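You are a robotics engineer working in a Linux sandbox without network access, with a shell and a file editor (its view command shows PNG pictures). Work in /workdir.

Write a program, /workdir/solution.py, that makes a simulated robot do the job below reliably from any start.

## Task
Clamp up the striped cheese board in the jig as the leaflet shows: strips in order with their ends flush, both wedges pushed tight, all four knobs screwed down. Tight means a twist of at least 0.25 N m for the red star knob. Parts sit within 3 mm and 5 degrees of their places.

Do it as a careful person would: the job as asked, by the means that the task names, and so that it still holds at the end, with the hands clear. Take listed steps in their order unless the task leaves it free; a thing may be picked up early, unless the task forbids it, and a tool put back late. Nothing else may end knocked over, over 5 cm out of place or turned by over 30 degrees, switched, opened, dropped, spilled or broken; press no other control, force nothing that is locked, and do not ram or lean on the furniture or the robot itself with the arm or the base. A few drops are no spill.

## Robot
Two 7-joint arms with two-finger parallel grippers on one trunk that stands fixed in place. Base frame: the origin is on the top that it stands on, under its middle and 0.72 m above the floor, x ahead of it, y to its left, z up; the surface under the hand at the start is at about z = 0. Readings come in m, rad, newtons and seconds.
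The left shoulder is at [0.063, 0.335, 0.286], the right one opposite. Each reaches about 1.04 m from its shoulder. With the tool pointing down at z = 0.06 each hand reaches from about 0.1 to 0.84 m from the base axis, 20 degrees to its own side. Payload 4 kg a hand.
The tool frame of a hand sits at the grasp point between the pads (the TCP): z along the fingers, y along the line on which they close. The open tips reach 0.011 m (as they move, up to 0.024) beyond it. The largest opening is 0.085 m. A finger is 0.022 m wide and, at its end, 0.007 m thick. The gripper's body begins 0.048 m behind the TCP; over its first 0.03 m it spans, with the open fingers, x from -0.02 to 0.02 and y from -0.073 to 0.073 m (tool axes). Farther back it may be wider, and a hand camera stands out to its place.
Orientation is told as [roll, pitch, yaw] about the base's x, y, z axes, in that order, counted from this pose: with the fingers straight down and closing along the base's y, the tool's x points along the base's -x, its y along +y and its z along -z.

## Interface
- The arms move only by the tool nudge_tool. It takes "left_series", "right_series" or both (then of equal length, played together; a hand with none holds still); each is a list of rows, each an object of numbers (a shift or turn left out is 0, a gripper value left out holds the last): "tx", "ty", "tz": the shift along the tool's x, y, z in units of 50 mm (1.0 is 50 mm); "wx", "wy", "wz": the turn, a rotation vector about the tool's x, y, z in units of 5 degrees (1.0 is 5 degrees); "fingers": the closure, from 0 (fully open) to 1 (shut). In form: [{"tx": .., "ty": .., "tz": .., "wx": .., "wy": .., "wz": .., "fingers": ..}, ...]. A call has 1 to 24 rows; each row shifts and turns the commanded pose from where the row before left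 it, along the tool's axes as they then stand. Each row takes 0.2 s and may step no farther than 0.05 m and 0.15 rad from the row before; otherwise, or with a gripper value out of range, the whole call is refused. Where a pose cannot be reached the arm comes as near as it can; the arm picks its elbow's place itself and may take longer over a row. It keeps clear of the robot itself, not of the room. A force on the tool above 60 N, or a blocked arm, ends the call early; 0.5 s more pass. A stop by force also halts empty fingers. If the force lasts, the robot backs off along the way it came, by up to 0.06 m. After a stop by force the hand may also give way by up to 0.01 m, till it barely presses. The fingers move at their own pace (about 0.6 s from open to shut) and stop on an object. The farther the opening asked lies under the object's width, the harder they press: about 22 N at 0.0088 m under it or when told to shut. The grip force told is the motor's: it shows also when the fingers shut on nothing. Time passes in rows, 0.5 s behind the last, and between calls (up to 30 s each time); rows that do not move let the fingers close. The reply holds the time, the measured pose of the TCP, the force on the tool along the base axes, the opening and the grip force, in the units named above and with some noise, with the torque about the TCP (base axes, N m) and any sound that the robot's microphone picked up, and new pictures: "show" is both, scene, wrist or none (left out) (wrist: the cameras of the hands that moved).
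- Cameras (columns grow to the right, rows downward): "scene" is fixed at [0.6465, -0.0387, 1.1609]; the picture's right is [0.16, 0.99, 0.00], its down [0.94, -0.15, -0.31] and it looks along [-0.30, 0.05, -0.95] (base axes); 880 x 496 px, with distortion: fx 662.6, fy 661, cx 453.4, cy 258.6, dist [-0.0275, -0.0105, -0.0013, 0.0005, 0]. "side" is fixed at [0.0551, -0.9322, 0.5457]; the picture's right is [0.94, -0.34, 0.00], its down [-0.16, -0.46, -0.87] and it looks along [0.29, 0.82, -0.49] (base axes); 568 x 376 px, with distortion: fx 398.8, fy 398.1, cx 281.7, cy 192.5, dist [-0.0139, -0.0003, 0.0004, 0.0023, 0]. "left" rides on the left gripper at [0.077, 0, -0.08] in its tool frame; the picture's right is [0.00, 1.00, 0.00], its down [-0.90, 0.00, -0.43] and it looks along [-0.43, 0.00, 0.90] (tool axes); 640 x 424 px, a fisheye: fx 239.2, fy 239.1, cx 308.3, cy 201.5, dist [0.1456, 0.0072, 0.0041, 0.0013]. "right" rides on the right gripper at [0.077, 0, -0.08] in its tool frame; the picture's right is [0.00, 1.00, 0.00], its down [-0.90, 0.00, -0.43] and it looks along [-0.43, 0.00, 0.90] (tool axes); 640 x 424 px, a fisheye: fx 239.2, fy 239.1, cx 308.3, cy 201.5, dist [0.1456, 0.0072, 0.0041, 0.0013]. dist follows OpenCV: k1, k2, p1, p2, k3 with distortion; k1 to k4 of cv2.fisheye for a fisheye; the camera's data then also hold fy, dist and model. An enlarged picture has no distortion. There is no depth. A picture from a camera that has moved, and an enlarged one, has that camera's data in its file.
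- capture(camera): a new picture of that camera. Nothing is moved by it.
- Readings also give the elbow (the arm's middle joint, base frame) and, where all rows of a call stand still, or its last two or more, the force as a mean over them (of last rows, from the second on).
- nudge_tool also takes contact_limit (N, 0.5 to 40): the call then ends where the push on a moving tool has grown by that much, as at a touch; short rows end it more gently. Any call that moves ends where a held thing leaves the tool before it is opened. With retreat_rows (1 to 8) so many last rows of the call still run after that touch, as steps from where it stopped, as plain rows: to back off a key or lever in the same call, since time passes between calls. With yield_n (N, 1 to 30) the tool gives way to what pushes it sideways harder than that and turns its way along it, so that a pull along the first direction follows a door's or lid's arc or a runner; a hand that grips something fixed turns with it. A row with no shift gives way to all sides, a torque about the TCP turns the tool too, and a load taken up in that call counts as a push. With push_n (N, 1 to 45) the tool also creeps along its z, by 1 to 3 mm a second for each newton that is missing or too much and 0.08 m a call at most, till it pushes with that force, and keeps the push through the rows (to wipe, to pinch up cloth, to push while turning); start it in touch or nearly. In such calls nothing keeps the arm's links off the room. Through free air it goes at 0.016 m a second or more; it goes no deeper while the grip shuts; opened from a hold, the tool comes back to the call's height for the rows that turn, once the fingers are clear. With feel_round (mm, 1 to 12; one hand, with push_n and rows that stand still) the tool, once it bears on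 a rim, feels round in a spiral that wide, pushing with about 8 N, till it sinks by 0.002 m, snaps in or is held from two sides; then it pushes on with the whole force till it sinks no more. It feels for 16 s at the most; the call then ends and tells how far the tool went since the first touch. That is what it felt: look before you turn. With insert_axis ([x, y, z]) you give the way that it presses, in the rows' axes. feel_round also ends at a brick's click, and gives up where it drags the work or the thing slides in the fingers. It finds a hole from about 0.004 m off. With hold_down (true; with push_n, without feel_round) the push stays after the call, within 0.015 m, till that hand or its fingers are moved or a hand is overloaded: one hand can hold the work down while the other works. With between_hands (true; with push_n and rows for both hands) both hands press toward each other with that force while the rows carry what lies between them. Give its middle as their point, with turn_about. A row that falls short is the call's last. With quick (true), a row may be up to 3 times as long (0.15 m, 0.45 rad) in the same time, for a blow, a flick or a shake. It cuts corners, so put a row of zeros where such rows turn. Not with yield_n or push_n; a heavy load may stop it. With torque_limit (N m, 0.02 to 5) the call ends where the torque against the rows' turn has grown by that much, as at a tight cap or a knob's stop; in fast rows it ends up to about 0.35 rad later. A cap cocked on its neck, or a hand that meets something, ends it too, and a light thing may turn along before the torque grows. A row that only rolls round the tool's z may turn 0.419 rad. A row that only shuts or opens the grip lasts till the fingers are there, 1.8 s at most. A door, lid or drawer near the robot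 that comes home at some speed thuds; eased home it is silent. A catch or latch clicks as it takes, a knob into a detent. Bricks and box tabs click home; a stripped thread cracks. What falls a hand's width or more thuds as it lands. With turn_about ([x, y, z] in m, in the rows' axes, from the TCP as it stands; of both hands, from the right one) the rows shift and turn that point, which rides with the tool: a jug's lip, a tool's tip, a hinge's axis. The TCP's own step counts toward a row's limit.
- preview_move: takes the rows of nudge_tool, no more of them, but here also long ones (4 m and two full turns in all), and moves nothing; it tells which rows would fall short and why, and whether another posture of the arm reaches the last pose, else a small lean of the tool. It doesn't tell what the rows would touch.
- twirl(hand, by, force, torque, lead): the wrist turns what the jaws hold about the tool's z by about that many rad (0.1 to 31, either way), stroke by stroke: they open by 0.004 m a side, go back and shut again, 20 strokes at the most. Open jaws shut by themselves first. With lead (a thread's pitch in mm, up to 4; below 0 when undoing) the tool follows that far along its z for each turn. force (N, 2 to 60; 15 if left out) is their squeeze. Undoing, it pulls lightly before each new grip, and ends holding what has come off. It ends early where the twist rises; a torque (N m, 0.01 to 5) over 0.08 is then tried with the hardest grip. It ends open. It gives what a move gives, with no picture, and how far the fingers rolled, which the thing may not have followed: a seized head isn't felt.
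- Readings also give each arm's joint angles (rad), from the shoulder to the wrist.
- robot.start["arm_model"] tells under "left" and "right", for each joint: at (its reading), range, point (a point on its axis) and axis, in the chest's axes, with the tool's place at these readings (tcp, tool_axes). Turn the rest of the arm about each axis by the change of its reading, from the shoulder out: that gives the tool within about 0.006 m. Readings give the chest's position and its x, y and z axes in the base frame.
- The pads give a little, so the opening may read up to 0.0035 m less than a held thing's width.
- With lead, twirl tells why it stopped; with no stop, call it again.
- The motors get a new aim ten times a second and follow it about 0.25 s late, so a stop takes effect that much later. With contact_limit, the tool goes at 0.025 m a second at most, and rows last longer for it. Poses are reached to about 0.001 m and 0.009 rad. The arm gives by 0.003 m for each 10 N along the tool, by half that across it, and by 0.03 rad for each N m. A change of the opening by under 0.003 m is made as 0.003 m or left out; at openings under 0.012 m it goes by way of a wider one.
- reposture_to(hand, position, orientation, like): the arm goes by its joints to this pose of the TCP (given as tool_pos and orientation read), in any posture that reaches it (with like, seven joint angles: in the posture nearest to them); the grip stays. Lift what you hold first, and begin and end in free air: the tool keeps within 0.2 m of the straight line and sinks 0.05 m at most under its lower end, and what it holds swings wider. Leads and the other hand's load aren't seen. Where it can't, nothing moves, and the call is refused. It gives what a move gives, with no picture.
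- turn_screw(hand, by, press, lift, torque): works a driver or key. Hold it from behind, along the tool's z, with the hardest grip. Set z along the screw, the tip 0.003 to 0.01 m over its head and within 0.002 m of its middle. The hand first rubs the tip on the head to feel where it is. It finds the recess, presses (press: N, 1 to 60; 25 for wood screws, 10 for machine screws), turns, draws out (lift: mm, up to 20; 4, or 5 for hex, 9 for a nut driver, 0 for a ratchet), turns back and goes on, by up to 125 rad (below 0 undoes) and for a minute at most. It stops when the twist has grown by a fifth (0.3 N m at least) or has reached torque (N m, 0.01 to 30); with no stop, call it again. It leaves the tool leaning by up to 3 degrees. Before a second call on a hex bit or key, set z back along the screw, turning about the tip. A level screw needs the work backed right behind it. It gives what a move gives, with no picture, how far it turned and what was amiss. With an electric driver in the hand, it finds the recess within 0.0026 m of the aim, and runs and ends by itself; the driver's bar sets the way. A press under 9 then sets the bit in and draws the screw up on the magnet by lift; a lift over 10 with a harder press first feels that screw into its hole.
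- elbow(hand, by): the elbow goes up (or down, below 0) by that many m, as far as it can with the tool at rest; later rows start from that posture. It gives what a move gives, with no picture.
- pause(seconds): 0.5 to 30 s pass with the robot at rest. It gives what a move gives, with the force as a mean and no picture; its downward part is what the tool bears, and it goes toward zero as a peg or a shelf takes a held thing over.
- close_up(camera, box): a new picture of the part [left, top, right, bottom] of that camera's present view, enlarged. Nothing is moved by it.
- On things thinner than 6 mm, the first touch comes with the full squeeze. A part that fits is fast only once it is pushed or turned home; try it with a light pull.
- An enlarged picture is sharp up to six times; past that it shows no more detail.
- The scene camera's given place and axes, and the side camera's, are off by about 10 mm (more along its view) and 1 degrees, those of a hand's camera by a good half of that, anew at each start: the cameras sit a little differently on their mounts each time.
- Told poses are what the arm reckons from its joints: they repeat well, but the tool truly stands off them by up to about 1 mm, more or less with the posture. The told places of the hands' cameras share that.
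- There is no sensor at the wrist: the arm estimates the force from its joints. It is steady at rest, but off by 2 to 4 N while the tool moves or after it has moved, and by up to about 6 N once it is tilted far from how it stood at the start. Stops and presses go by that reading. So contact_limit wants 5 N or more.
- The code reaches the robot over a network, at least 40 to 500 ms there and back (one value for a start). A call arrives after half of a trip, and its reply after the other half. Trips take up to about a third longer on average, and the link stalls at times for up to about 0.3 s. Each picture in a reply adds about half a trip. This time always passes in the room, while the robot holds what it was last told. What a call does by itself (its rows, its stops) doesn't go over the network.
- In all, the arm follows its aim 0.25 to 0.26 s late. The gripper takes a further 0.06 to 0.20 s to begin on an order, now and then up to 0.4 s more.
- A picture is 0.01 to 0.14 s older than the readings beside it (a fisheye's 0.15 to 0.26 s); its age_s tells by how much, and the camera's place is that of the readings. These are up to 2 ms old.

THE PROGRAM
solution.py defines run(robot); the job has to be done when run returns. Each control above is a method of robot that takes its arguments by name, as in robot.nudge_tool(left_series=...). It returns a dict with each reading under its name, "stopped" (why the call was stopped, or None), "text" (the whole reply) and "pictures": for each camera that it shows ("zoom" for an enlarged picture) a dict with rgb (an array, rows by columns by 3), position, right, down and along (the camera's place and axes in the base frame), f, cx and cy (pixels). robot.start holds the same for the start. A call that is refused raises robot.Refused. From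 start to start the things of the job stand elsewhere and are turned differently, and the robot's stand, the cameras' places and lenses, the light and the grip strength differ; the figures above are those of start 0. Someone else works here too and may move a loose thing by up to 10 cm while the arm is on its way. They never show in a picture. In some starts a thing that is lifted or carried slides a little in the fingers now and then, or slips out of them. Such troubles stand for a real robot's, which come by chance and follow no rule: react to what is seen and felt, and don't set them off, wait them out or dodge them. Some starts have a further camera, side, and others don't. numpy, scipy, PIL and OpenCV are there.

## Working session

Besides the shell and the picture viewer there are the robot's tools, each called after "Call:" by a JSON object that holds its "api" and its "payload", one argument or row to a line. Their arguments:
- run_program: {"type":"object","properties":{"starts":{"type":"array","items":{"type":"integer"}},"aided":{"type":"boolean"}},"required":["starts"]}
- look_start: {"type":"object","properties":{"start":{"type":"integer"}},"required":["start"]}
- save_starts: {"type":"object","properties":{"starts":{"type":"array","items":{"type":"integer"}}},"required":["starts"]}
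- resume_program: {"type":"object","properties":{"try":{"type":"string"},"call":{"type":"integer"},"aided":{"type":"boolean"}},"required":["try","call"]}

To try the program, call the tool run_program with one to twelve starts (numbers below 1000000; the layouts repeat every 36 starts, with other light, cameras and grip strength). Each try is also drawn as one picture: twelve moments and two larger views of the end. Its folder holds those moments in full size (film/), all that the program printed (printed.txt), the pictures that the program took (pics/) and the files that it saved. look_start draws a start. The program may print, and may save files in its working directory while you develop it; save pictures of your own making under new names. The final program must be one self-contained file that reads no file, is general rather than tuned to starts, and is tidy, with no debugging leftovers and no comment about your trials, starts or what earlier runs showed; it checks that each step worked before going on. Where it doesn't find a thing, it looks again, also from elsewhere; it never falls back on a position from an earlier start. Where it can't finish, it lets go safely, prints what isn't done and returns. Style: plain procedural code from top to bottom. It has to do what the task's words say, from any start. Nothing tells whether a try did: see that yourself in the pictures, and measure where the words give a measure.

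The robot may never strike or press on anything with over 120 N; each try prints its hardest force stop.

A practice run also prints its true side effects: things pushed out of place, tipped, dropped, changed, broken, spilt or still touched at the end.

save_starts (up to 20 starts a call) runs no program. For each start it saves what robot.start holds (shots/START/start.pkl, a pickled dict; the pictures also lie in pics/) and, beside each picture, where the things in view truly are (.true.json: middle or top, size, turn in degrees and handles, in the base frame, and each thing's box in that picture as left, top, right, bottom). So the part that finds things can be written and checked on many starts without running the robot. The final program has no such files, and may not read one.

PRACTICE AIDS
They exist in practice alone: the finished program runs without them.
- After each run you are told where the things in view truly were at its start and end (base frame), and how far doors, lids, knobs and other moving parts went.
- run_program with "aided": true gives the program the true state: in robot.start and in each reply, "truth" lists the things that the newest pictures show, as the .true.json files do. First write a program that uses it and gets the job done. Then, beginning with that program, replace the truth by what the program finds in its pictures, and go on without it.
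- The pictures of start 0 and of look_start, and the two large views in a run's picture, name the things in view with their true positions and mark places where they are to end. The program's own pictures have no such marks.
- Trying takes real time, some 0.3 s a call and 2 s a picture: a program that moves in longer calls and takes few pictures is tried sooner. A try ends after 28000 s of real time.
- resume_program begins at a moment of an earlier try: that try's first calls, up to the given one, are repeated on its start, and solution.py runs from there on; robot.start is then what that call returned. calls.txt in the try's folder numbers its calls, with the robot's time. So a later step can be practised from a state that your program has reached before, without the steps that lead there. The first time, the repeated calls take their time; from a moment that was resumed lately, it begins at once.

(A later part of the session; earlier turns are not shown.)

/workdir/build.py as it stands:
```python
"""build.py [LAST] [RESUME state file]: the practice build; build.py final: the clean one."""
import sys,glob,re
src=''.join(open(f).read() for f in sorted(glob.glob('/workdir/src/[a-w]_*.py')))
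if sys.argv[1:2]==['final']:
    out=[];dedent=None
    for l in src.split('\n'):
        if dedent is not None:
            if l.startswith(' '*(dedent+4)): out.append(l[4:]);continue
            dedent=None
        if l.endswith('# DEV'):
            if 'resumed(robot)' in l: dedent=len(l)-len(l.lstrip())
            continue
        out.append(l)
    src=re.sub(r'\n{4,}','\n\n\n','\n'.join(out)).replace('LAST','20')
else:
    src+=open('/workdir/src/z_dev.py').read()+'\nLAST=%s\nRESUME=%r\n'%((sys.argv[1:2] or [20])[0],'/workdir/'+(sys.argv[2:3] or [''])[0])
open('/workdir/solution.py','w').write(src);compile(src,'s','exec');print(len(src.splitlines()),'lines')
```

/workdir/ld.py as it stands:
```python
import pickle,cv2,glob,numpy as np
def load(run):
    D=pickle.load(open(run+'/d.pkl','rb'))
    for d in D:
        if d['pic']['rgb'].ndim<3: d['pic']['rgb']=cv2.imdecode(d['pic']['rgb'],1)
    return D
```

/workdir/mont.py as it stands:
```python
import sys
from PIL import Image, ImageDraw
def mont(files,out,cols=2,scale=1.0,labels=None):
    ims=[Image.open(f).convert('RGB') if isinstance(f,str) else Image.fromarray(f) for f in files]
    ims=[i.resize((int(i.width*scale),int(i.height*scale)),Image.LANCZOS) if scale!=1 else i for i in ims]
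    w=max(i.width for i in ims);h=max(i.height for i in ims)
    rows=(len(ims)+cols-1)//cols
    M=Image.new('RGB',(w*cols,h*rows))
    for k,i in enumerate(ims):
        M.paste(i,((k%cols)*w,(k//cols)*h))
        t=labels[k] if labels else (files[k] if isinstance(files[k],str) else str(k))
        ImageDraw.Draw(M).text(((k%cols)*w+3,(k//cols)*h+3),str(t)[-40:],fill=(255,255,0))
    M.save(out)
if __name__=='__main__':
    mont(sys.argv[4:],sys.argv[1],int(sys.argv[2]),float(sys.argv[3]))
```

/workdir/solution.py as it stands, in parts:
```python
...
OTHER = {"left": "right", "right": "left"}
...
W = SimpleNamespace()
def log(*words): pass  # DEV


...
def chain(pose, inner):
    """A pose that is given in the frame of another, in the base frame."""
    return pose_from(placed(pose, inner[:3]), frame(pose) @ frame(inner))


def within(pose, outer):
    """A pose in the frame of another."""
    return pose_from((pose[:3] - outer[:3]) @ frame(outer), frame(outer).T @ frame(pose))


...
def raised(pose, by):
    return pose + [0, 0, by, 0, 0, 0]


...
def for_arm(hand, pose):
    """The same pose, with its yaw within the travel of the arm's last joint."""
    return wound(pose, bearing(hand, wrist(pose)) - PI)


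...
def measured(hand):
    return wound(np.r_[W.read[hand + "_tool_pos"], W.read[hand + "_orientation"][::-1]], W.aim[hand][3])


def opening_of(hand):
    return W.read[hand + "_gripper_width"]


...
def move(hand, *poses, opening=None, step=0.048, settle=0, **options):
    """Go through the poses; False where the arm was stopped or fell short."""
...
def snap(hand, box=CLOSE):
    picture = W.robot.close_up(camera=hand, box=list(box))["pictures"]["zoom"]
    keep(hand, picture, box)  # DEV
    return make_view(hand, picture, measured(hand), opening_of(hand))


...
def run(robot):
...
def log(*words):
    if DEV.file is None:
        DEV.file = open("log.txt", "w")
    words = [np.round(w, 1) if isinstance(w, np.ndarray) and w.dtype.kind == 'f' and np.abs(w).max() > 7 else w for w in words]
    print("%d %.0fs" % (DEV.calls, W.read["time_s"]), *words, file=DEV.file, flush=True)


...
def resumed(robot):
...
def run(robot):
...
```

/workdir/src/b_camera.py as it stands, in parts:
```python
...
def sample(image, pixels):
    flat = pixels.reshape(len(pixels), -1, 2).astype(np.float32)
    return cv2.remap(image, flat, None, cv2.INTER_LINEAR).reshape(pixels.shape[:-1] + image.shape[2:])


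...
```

```bash
cd /workdir && cut -c1-170 runs/013_start7/log.txt | sed 's/np.float32//g' | head -75
```

```text
6 21s spot [ 0.348  0.025  0.011 -0.004 -0.001  0.001] 0.7717851991364839 [0.24, 0.46, 0.47, 0.47, 0.49, 0.49, 0.5, 0.5, 0.77, 0.77, 0.77, 0.77] 0.6207532
26 46s cal left [347.8  19.1   2.6] [ 4.2 -5.4 10.7 -3.7  5.2 -3.2] [0.76 0.78 0.72 0.74 0.76 0.69 0.62 0.73] 0.33467704229824585 [0.987 1.009 1.003]
34 59s cal left [347.9  19.    1. ] [ 3.  -5.7 10.8 -3.6  7.6 -0.5] [0.76 0.78 0.72 0.74 0.76 0.69 0.62 0.73 0.66 0.73 0.68 0.71 0.69 0.56] 0.35059512275264404 [0.987 1.0
53 90s cal right [347.7  20.    0.4] [  3.9   4.9   1.1   6.6  -7.7 -10.1] [0.62 0.59 0.61 0.65 0.62 0.57] 0.3819430677272892 [0.955 1.011 1.035]
61 103s cal right [347.5  20.1   0.4] [ 2.7  4.9  0.8  6.4 -5.1 -8.7] [0.62 0.59 0.61 0.65 0.62 0.57 0.7  0.72 0.67 0.71 0.52 0.45] 0.3773612363283338 [0.956 1.011 1.034]
63 114s stock 20 of 21 min 0.4282519 [('walnut', array([ 0.324,  0.184,  0.007, -0.001,  0.   , -0.058]))]
63 114s == CHECKPOINT 0 real 152 [-0.02 -0.06]
63 114s plan left walnut [0.336 0.355 0.015 0.108 0.    0.007] hold [ 0.     0.     0.023  3.142 -0.     0.   ] 0.03 cost 2.78 True
65 122s look walnut [ 0.3 -0.1 -1.1 -1.8 -2.  -9. ] False 0.71
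65 122s settled [ 0.781  0.087  1.146  1.621  1.993 -0.   ] [337.6 355.5  15.5 108.2  -0.   -1.7]
68 127s grip walnut 14.0 for 14.0 30.2 [ 0.378  0.034 -0.429  0.347  4.     2.   ]
71 131s slid -0.2 1.7419655 0.27628848
71 131s in hand walnut [ 0.381  0.256 -0.572  0.201  4.412 -0.085] 0.77 [-2.3  0.2 -1.2  0.6 13.5  0. ] 0.78
71 131s jig in view [-0.103  0.629 -0.222 -0.01   0.112 -0.229] 0.63
73 135s down [ 0.422 -0.856 -1.102 -1.427 -1.412 -1.914] [0.6, 1.6, 1.5]
75 138s at stop [ 5.522  0.144  0.498 -1.427 -1.412 -1.914] [-0.5, 1.8, -0.5]
78 141s push left [ 0.     0.065  0.032  1.571 -0.     0.   ] cost 1.96
83 150s pushed 22.7 of 27.0 [2.1, -5.2, -0.7]
86 152s jig in view [-0.066  0.429 -0.43  -0.978  0.188 -0.04 ] 0.59
86 152s seen walnut [  0.  104.5  27.2  -1.8   0.2   0. ] 0.39 0.88
86 152s == CHECKPOINT 1 real 197 [-0.84 -0.06]
86 152s plan left maple [ 0.325  0.258  0.015 -0.026  0.     0.009] hold [ 0.     0.     0.023  3.142 -0.     0.   ] 0.032 cost 2.78 True
88 156s look maple [  1.   -0.    0.7  -1.4 -15.4  -4.9] False 0.84
88 156s settled [-0.   0.  -0.7  0.4 15.4  0. ] [326.4 258.4  15.5 -27.1  -0.    4.1]
91 161s grip maple 16.1 for 16.0 29.5 [-0.394 -0.592 -0.276  0.493  3.     4.   ]
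94 164s slid 0.4 1.7208825 0.03767447
94 164s in hand maple [-0.275  0.12  -0.071 -2.307 -0.381  0.019] 0.84 [-0.4  0.1 -0.6 -3.1 -9.8  0.1] 0.85
94 164s jig in view [-0.073  0.861 -0.642  0.17   0.221 -0.354] 0.67
96 168s down [-0.366 -0.852 -0.148  0.07   3.381  6.982] [-0.5, 1.4, 2.0]
98 171s at stop [ 5.434 -0.552  1.352 -1.93   2.381  6.982] [-2.8, -0.4, -1.1]
101 174s push left [ 0.     0.049  0.032  4.712 -0.     0.   ] cost 1.97
106 183s pushed 22.7 of 27.0 [-1.0, -8.9, -3.5]
109 186s jig in view [-0.283  0.102 -0.291 -0.793  0.014 -0.182] 0.70
109 186s seen maple [-1.3 85.8 26.6 -4.1 -0.3 -0.5] 0.61 0.78
109 186s == CHECKPOINT 2 real 237 [ 0.   -0.06]
109 186s plan left padauk [ 0.324  0.306  0.015 -0.007  0.    -0.009] hold [ 0.     0.     0.023  3.142 -0.     0.   ] 0.028 cost 3.00 True
111 189s look padauk [  1.3  -0.    2.2  -2.1 -32.7  10.7] False 0.72
111 189s settled [-0.1  0.  -2.2  0.9 32.7  0. ] [324.7 305.7  15.5  -8.5  -0.    1.4]
114 194s grip padauk 12.0 for 12.0 29.8 [-0.946  0.057  0.118  6.895 -0.    -2.   ]
117 198s slid 0.6 1.6783885 0.056349065
117 198s in hand padauk [-0.9  0.2 -0.6  0.1  7.4 -0.1] 0.75 [-0.9  0.1 -2.2  0.6 10.2  0. ] 0.85
117 198s jig in view [-0.203  0.663 -0.544 -0.958  0.028 -0.327] 0.51
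119 201s down [-0.1 -0.7 -2.  -1.1 -1.2 -7. ] [-0.5, 0.8, 1.3]
121 204s at stop [ 5.3 -1.  -0.2 -1.1 -1.2 -7. ] [-1.8, -0.5, -1.6]
124 207s push left [ 0.     0.037  0.032  1.571 -0.     0.   ] cost 1.96
129 217s pushed 23.0 of 27.0 [0.2, -6.5, -2.9]
132 219s jig in view [ 0.017 -0.32  -0.181 -0.548  0.053  0.095] 0.58
132 219s seen padauk [-3.3 78.3 27.8  7.4 -0.9  0.6] 0.27 0.00
132 219s GIVE UP ON padauk
132 219s == CHECKPOINT 2 real 279 [-0.85 -0.06]
132 219s SURVEY
162 261s stock 17 of 18 min 0.4824919996278709 [('padauk', array([0.346, 0.077, 0.024, 0.021, 0.   , 0.033]))]
162 261s plan right padauk [ 0.319 -0.333  0.015  2.948  0.     0.024] hold [ 0.     0.     0.023  0.    -0.     0.   ] 0.028 cost 0.73 False
164 275s look padauk [  0.5   0.    4.3   2.   45.3 -26.7] False 0.62
164 275s settled [ -0.2  -0.2  -4.3   3.2 -45.3  -0. ] [ 319.1 -332.8   15.5 2952.7   -0.    -2.5]
167 279s grip padauk 12.0 for 12.0 30.0 [ 0.115 -0.103 -0.483  4.349  2.    -4.   ]
168 280s aside right [ 0.21  -0.101  0.032 -1.571 -0.     0.   ]
173 292s aside right None
173 292s plan right padauk [ 0.21  -0.101  0.009 -1.57   0.     0.   ] hold [ 0.     0.     0.023  0.    -0.     0.   ] 0.028 cost 0.28 False
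175 295s look padauk [ 0.5  0.6  6.1 -1.6 57.1 -0.3] False 0.58
175 295s settled [  0.4  -0.3  -5.4   0.3 -57.1  -0. ] [  210.5  -101.      9.5 -1571.3    -0.     -0.3]
178 300s grip padauk 12.0 for 12.0 29.7 [ 0.438  0.283 -0.283  0.322  2.     0.   ]
179 301s aside right [ 0.17  -0.081  0.032 -1.571 -0.     0.   ]
184 308s aside right None
184 308s plan right padauk [ 0.17  -0.081  0.009 -1.571  0.     0.   ] hold [ 0.     0.     0.023  0.    -0.     0.   ] 0.028 cost 0.28 False
186 312s look padauk [ 0.8 -0.3  5.9 -0.5 58.   3.6] False 0.60
186 312s settled [ 0.106  0.041 -0.     1.622  0.     0.   ] [  170.5   -81.1    15.1 -1569.9    58.      3.6]
189 316s grip padauk 12.0 for 12.0 29.4 [ 0.345 -0.093 -0.196 -1.083 -4.011  0.   ]
190 317s aside right [ 0.21  -0.001  0.032 -1.571 -0.     0.   ]
195 325s aside right None
195 325s plan right padauk [ 0.211 -0.001  0.015 -1.571  0.     0.   ] hold [ 0.     0.     0.023  0.    -0.     0.   ] 0.028 cost 0.36 False
197 329s look padauk [ 0.8  0.7  1.7  0.8 69.3 -1. ] False 0.59
197 329s settled [-0.05  -0.004  0.    -0.767  0.    -0.   ] [  211.5    -0.8    16.3 -1571.     69.3    -1. ]
200 333s grip padauk 12.0 for 12.0 29.4 [-0.221  0.336 -0.531 -2.037 -6.328 -2.   ]
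201 334s aside right [ 0.17   0.019  0.032 -1.571 -0.     0.   ]
```

```bash
cd /workdir && grep -v "jig in view\|settled\|CHECK" runs/013_start0/log.txt | cut -c1-170 | head -60
```

```text
6 20s spot [ 0.341  0.023 -0.006 -0.012  0.003  0.003] 0.7900256825289403 [0.22, 0.24, 0.25, 0.48, 0.49, 0.49, 0.49, 0.78, 0.79, 0.79, 0.79, 0.79] 0.7853652
26 44s cal left [348.9  18.7   3.5] [  0.3  -2.6  -7.4  -0.6  12.3 -14.1] [0.77 0.78 0.71 0.73 0.77 0.68 0.64 0.75] 0.30862269736457143 [0.967 0.996 1.038]
34 56s cal left [348.7  19.    0.8] [  0.4  -1.9  -7.1   0.6  11.3 -11.8] [0.77 0.78 0.72 0.73 0.77 0.68 0.64 0.74 0.65 0.74 0.75 0.73 0.68 0.56] 0.32667993854078053 [0.9
53 86s cal right [347.2  20.6   1.7] [-0.366 -4.618 -6.194 -2.168 -1.595 -2.734] [0.71 0.74 0.72 0.75 0.73 0.69] 0.280399044547446 [0.986 1.006 1.009]
61 98s cal right [347.   20.6   0.7] [-1.11  -4.884 -6.326 -3.125 -0.39  -0.547] [0.71 0.74 0.73 0.75 0.73 0.69 0.7  0.68 0.75 0.76 0.68 0.62] 0.35667685140626837 [0.986 
63 109s stock 20 of 20 min 0.49841045836547093 []
63 109s plan left walnut [0.342 0.344 0.015 0.006 0.    0.002] hold [ 0.     0.     0.023  3.142 -0.     0.   ] 0.03 cost 2.78 True
65 117s look walnut [ 1.603 -0.381 -0.124  0.493 -1.298 -1.936] False 0.74
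68 121s grip walnut 14.0 for 14.0 22.2 [-0.468 -0.284 -0.429  0.784 -2.     3.   ]
71 124s slid 0.8 1.182642 0.3066525
71 124s in hand walnut [-0.585  0.534 -0.258  1.133  0.96   0.108] 0.72 [-4.4  0.5 -0.7  1.1 13.4  0.1] 0.80
73 128s down [-0.355 -0.313 -0.486  0.026 -0.96  -2.107] [-1.2, 0.1, 0.9]
75 130s at stop [ 5.645 -0.213  1.014 -4.16  -4.96  -2.107] [-1.8, 1.0, 0.1]
78 134s push left [ 0.     0.065  0.032  1.571 -0.     0.   ] cost 1.96
83 143s pushed 22.8 of 27.0 [0.3, -7.3, -0.5]
86 145s seen walnut [ -2.4 104.8  26.8  -1.8   0.1   0.1] 0.44 0.75
86 145s push left [-0.097  0.103  0.055  3.142 -0.     0.   ] cost 3.76
91 153s pushed 5.8 of 6.4 [-3.0, -0.4, -0.6]
94 155s seen walnut [  0.2 105.2  27.5   0.6  -0.    0. ] 0.48 0.49
94 155s plan right maple [0.148 0.194 0.009 3.025 0.    0.   ] hold [ 0.     0.     0.023  0.    -0.     0.   ] 0.032 cost 3.08 True
98 165s look maple [-0.3  1.8  2.6  1.6 22.3 -0. ] False 0.86
101 169s grip maple 15.9 for 16.0 21.5 [ 3.3  1.4  0.  -7.3  0.  -5. ]
104 172s slid -3.4 1.6293832 0.08454519
104 172s in hand maple [ 3.472 -0.947  0.102  1.847  1.588  0.242] 0.82 [-1.764 -0.97   0.579  1.681 -1.27   0.246] 0.80
106 175s down [ 2.517  0.375  5.331 -3.391  3.589 -3.761] [-0.6, -0.2, 0.9]
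107 176s aside right [ 0.211  0.063  0.032 -1.573 -0.002 -0.   ]
112 186s aside right None
112 186s SURVEY
142 231s stock 19 of 22 min 0.5335309644023708 []
142 231s plan left maple [0.212 0.059 0.009 1.569 0.    0.005] hold [ 0.     0.     0.023  0.    -0.     0.   ] 0.032 cost 2.82 True
144 247s look maple [ 0.3 -1.   2.7  0.7 27.7 -5.3] False 0.85
147 251s grip maple 15.9 for 16.0 21.9 [-0.062  0.601  0.123 -4.038 -2.     2.   ]
150 255s slid 1.4 1.3653392 0.019907834
150 255s in hand maple [-1.231  0.566 -0.029  1.334  1.118 -0.132] 0.84 [-1.3  0.6 -0.4  1.3  7.4 -0.1] 0.85
152 258s down [-0.358 -0.289  4.793 -4.862  1.118 -0.133] [-0.7, 0.1, 1.7]
153 259s aside left [ 0.171  0.04   0.032 -4.714 -0.001  0.   ]
158 270s aside left None
158 270s SURVEY
188 313s stock 19 of 20 min 0.4664315977815853 []
188 313s plan left maple [ 0.171  0.039  0.009  1.584  0.    -0.005] hold [ 0.     0.     0.023  0.    -0.     0.   ] 0.032 cost 2.82 True
190 329s look maple [ 0.9 -0.5  2.3 -1.7 24.8  4.1] False 0.85
193 333s grip maple 15.9 for 16.0 22.0 [-0.103  0.16   0.023 -2.265 -3.     0.   ]
195 335s STOP nudge_tool stopped in row 3 (left hand): the held thing left the tool; the commanded pose is now the measured one []
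195 335s move ended left stopped in row 3 (left hand): the held thing left the tool; the commanded pose is now the measured one [ 0.344  0.091  0.095 -3.141  0.     0.   
195 335s LOST maple [ 0.206  0.05   0.109 -4.384  0.002  0.005]
195 335s aside left None
195 335s SURVEY
225 376s stock 19 of 21 min 0.5334734070263911 []
225 376s plan left maple [ 0.181  0.043  0.009  1.671  0.    -0.   ] hold [ 0.     0.     0.023  0.    -0.     0.   ] 0.032 cost 2.82 True
227 389s look maple [-0.1 -1.2  2.2  0.9 26.6 -0.6] False 0.86
230 393s grip maple 15.9 for 16.0 22.3 [ 0.08   0.491 -0.077 -0.27  -0.     0.   ]
233 397s slid 1.2 1.2530545 0.047902975
233 397s in hand maple [-1.042  0.285  0.068 -0.034  1.958 -0.064] 0.84 [-1.1  0.3 -0.1 -0.   8.5 -0.1] 0.84
235 400s down [-0.319  0.056  4.89  -2.099  1.958 -2.064] [-1.2, -0.1, 2.8]
236 401s aside left [ 0.171 -0.1    0.032 -5.498 -0.002  0.   ]
241 413s aside left None
241 413s SURVEY
271 451s stock 19 of 20 min 0.5008948659538617 []
271 451s plan left maple [ 0.174 -0.1    0.009  0.789  0.     0.026] hold [ 0.     0.     0.023  0.    -0.     0.   ] 0.032 cost 2.96 True
273 466s look maple [ -1.3  -1.8   1.6   4.9  18.8 -28.4] False 0.88
```

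```bash
cd /workdir && cat > show.py <<'EOF'
"""show.py run call,call,... [cols] [scale]: the pictures taken at these call numbers"""
import sys,glob
from mont import mont
from ld import load
D=load(sorted(glob.glob('runs/'+sys.argv[1]))[-1]);want=sys.argv[2].split(',')
D=[d for d in D if any(d['tag'].split()[0]==w or (not w.isdigit() and w in d['tag']) for w in want)]
mont([d['pic']['rgb'] for d in D],'v/a.png',int(sys.argv[3]) if len(sys.argv)>3 else 3,float(sys.argv[4]) if len(sys.argv)>4 else 0.8,labels=[d['tag'] for d in D])
EOF
python show.py 013_start7 71,86,94,109,117,132 3 0.9; cp v/a.png v/b.png; python show.py 013_start0 86,94,98,104 4 0.7
```

```text
(no output)
```

View /workdir/v/b.png

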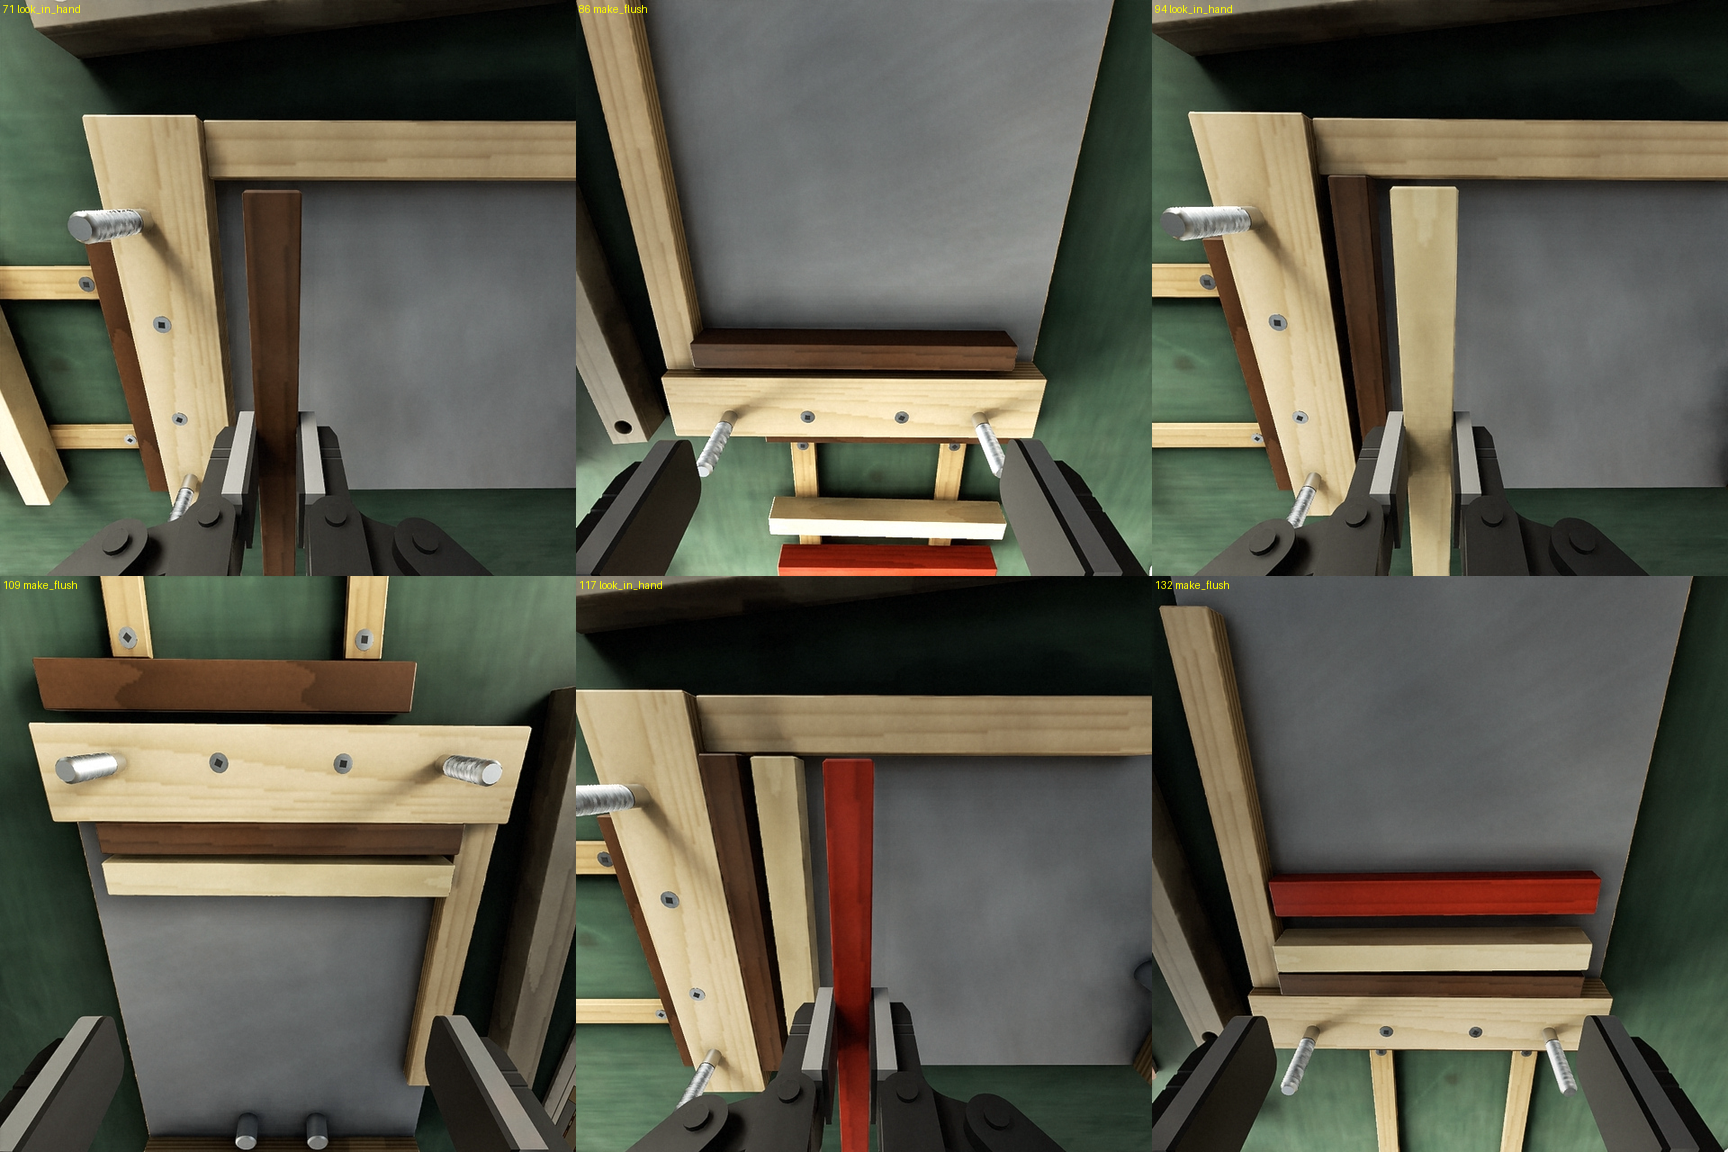

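View /workdir/v/a.png

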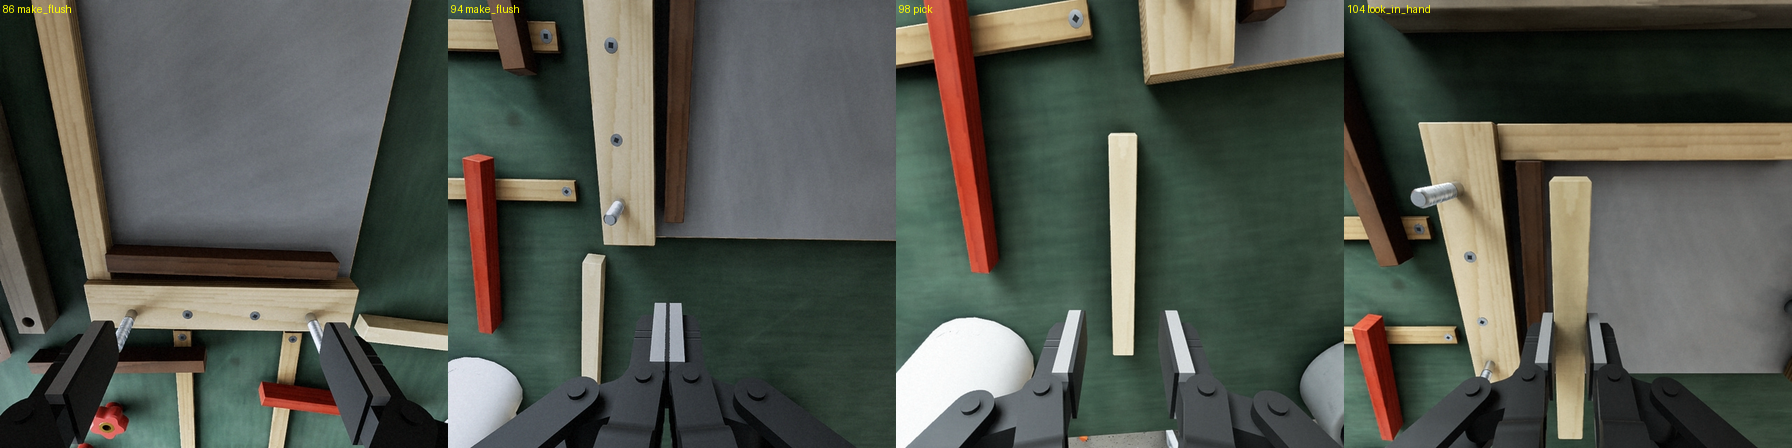

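```bash
cd /workdir && sed -n '72,88p' runs/013_start7/calls.txt; cat > exp.py <<'EOF'
"""exp.py statefile: build with the experiment in exp_body.py as run"""
import sys,subprocess
subprocess.run(['python','build.py','20',sys.argv[1]])
open('solution.py','a').write('''
def plain_run(robot):
    resumed(robot)
    for h in OTHER: W.aim[h]=for_arm(h,measured(h))
    def tell(tag,h):
        log(tag,(within(measured(h),W.jig[h])*1000).round(1),W.read[h+'_contact_force'],W.read[h+'_ft_torque'],opening_of(h),W.read['stopped'] and W.read['stopped'][:70])
'''+''.join('    '+l for l in open('exp_body.py')))
EOF
cat > exp_body.py <<'EOF'
h='left';tell('start',h);snap(h,(208,130,408,330))
g='right';T=measured(h)[:3]*[1,1,0]+[0,0.01,0.03]
p=chain(np.r_[T,0,0,0],np.r_[0,0,0,0,0,0]);p=for_arm(g,np.r_[T+[-0.20,-0.03,0.10],-0.0,-0.75,0])
y=np.r_[0,1,0,0,0,0.]
move(h,W.aim[h]-0.002*y);tell('back2',h);snap(h,(208,130,408,330))
move(h,W.aim[h]-0.002*y);tell('back4',h);snap(h,(208,130,408,330))
move(h,W.aim[h]-0.004*y);tell('back8',h);snap(h,(208,130,408,330))
move(h,raised(W.aim[h],0.01));tell('up',h);snap(h,(208,130,408,330))
move(h,raised(W.aim[h],0.05));tell('up',h);snap(h,(208,130,408,330))
EOF
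python exp.py runs/013_start7/state_63.pkl
```

```text
72 132.4 s nudge_tool
73 134.6 s nudge_tool
74 135.4 s nudge_tool
75 137.7 s nudge_tool
76 138.5 s nudge_tool
77 139.6 s nudge_tool
78 140.6 s nudge_tool
79 143.8 s nudge_tool
80 144.6 s nudge_tool
81 146.7 s nudge_tool
82 148.1 s nudge_tool
83 150.1 s nudge_tool
84 151.0 s nudge_tool
85 152.4 s nudge_tool
86 152.6 s close_up
87 156.2 s nudge_tool
88 156.4 s close_up
1509 lines
```

Call:
{"api": "resume_program", "payload": {
  "try": "runs/013_start7",
  "call": 83
}}

```text
start 7: the program ran to its end; ended at 156 s after 11 calls; force stops 0; side effects: none; picture: runs/014_start7/film.png
truly, at the start (base frame, m): walnut strip middle [0.338, 0.356, 0.016], turned -84.0 degrees; maple strip middle [0.323, -0.157, 0.016], turned -98.0 degrees; padauk strip middle [0.325, 0.306, 0.016], turned -90.0 degrees; maple strip middle [0.543, -0.223, 0.01], turned -88.0 degrees; walnut strip middle [0.247, 0.464, 0.014], turned -80.0 degrees; cherry strip middle [0.329, -0.237, 0.016], turned -95.0 degrees; walnut strip middle [0.325, 0.185, 0.007], turned 90.0 degrees; maple strip middle [0.351, 0.412, 0.016], turned -84.0 degrees; padauk strip middle [0.319, -0.333, 0.016], turned -101.0 degrees; maple strip middle [0.326, 0.259, 0.016], turned -92.0 degrees; walnut strip middle [0.333, -0.287, 0.016], turned -91.0 degrees; pressure bar middle [0.159, -0.417, 0.009], turned -77.0 degrees; yellow wedge middle [0.378, -0.473, 0.016], turned -110.0 degrees; clamping caul middle [0.495, 0.039, 0.012], turned -85.0 degrees; yellow wedge middle [0.507, -0.328, 0.016], turned 109.0 degrees; clamping caul middle [0.587, -0.411, 0.012], turned 85.0 degrees
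truly, at the end (base frame, m): walnut strip middle [0.348, 0.125, 0.028], turned -90.0 degrees; maple strip middle [0.323, -0.157, 0.016], turned -98.0 degrees; padauk strip middle [0.325, 0.306, 0.016], turned -90.0 degrees; maple strip middle [0.543, -0.223, 0.01], turned -88.0 degrees; walnut strip middle [0.247, 0.464, 0.014], turned -80.0 degrees; cherry strip middle [0.329, -0.237, 0.016], turned -95.0 degrees; walnut strip middle [0.325, 0.185, 0.007], turned 90.0 degrees; maple strip middle [0.351, 0.412, 0.016], turned -84.0 degrees; padauk strip middle [0.319, -0.333, 0.016], turned -101.0 degrees; maple strip middle [0.326, 0.259, 0.016], turned -92.0 degrees; walnut strip middle [0.333, -0.287, 0.016], turned -91.0 degrees; pressure bar middle [0.159, -0.417, 0.009], turned -77.0 degrees; yellow wedge middle [0.378, -0.473, 0.016], turned -110.0 degrees; clamping caul middle [0.495, 0.039, 0.012], turned -85.0 degrees; yellow wedge middle [0.507, -0.328, 0.016], turned 109.0 degrees; clamping caul middle [0.587, -0.411, 0.012], turned 85.0 degrees
time 156 real 166
```

```bash
cd /workdir && cat runs/014_start7/log.txt; python show.py 014_start7 plain 3 0.9
```

```text
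63 150s start [  -0.2   88.    32.8 1570.     9.    -2. ] [2.1, -5.2, -0.7] [-0.13, 0.12, -0.1] 0.0849 None
65 151s back2 [  -0.1   88.    32.9 1570.     7.    -2. ] [1.0, -3.7, -0.5] [-0.12, 0.09, -0.11] 0.0849 None
67 152s back4 [  -0.1   87.7   32.8 1575.     4.    -2. ] [1.9, -1.2, 0.0] [-0.1, 0.1, -0.03] 0.0849 None
69 154s back8 [  -0.1   83.5   32.9 1577.     4.    -2. ] [1.0, 1.3, -0.5] [-0.11, -0.01, 0.14] 0.0849 None
71 155s up [  -0.3   83.8   42.  1577.     4.    -2. ] [-0.3, 1.4, -1.4] [-0.23, -0.16, 0.13] 0.0849 None
73 156s up [  -0.4   83.3   93.2 1577.     5.    -4. ] [0.4, -0.2, -2.7] [0.13, -0.11, 0.06] 0.0849 None
```

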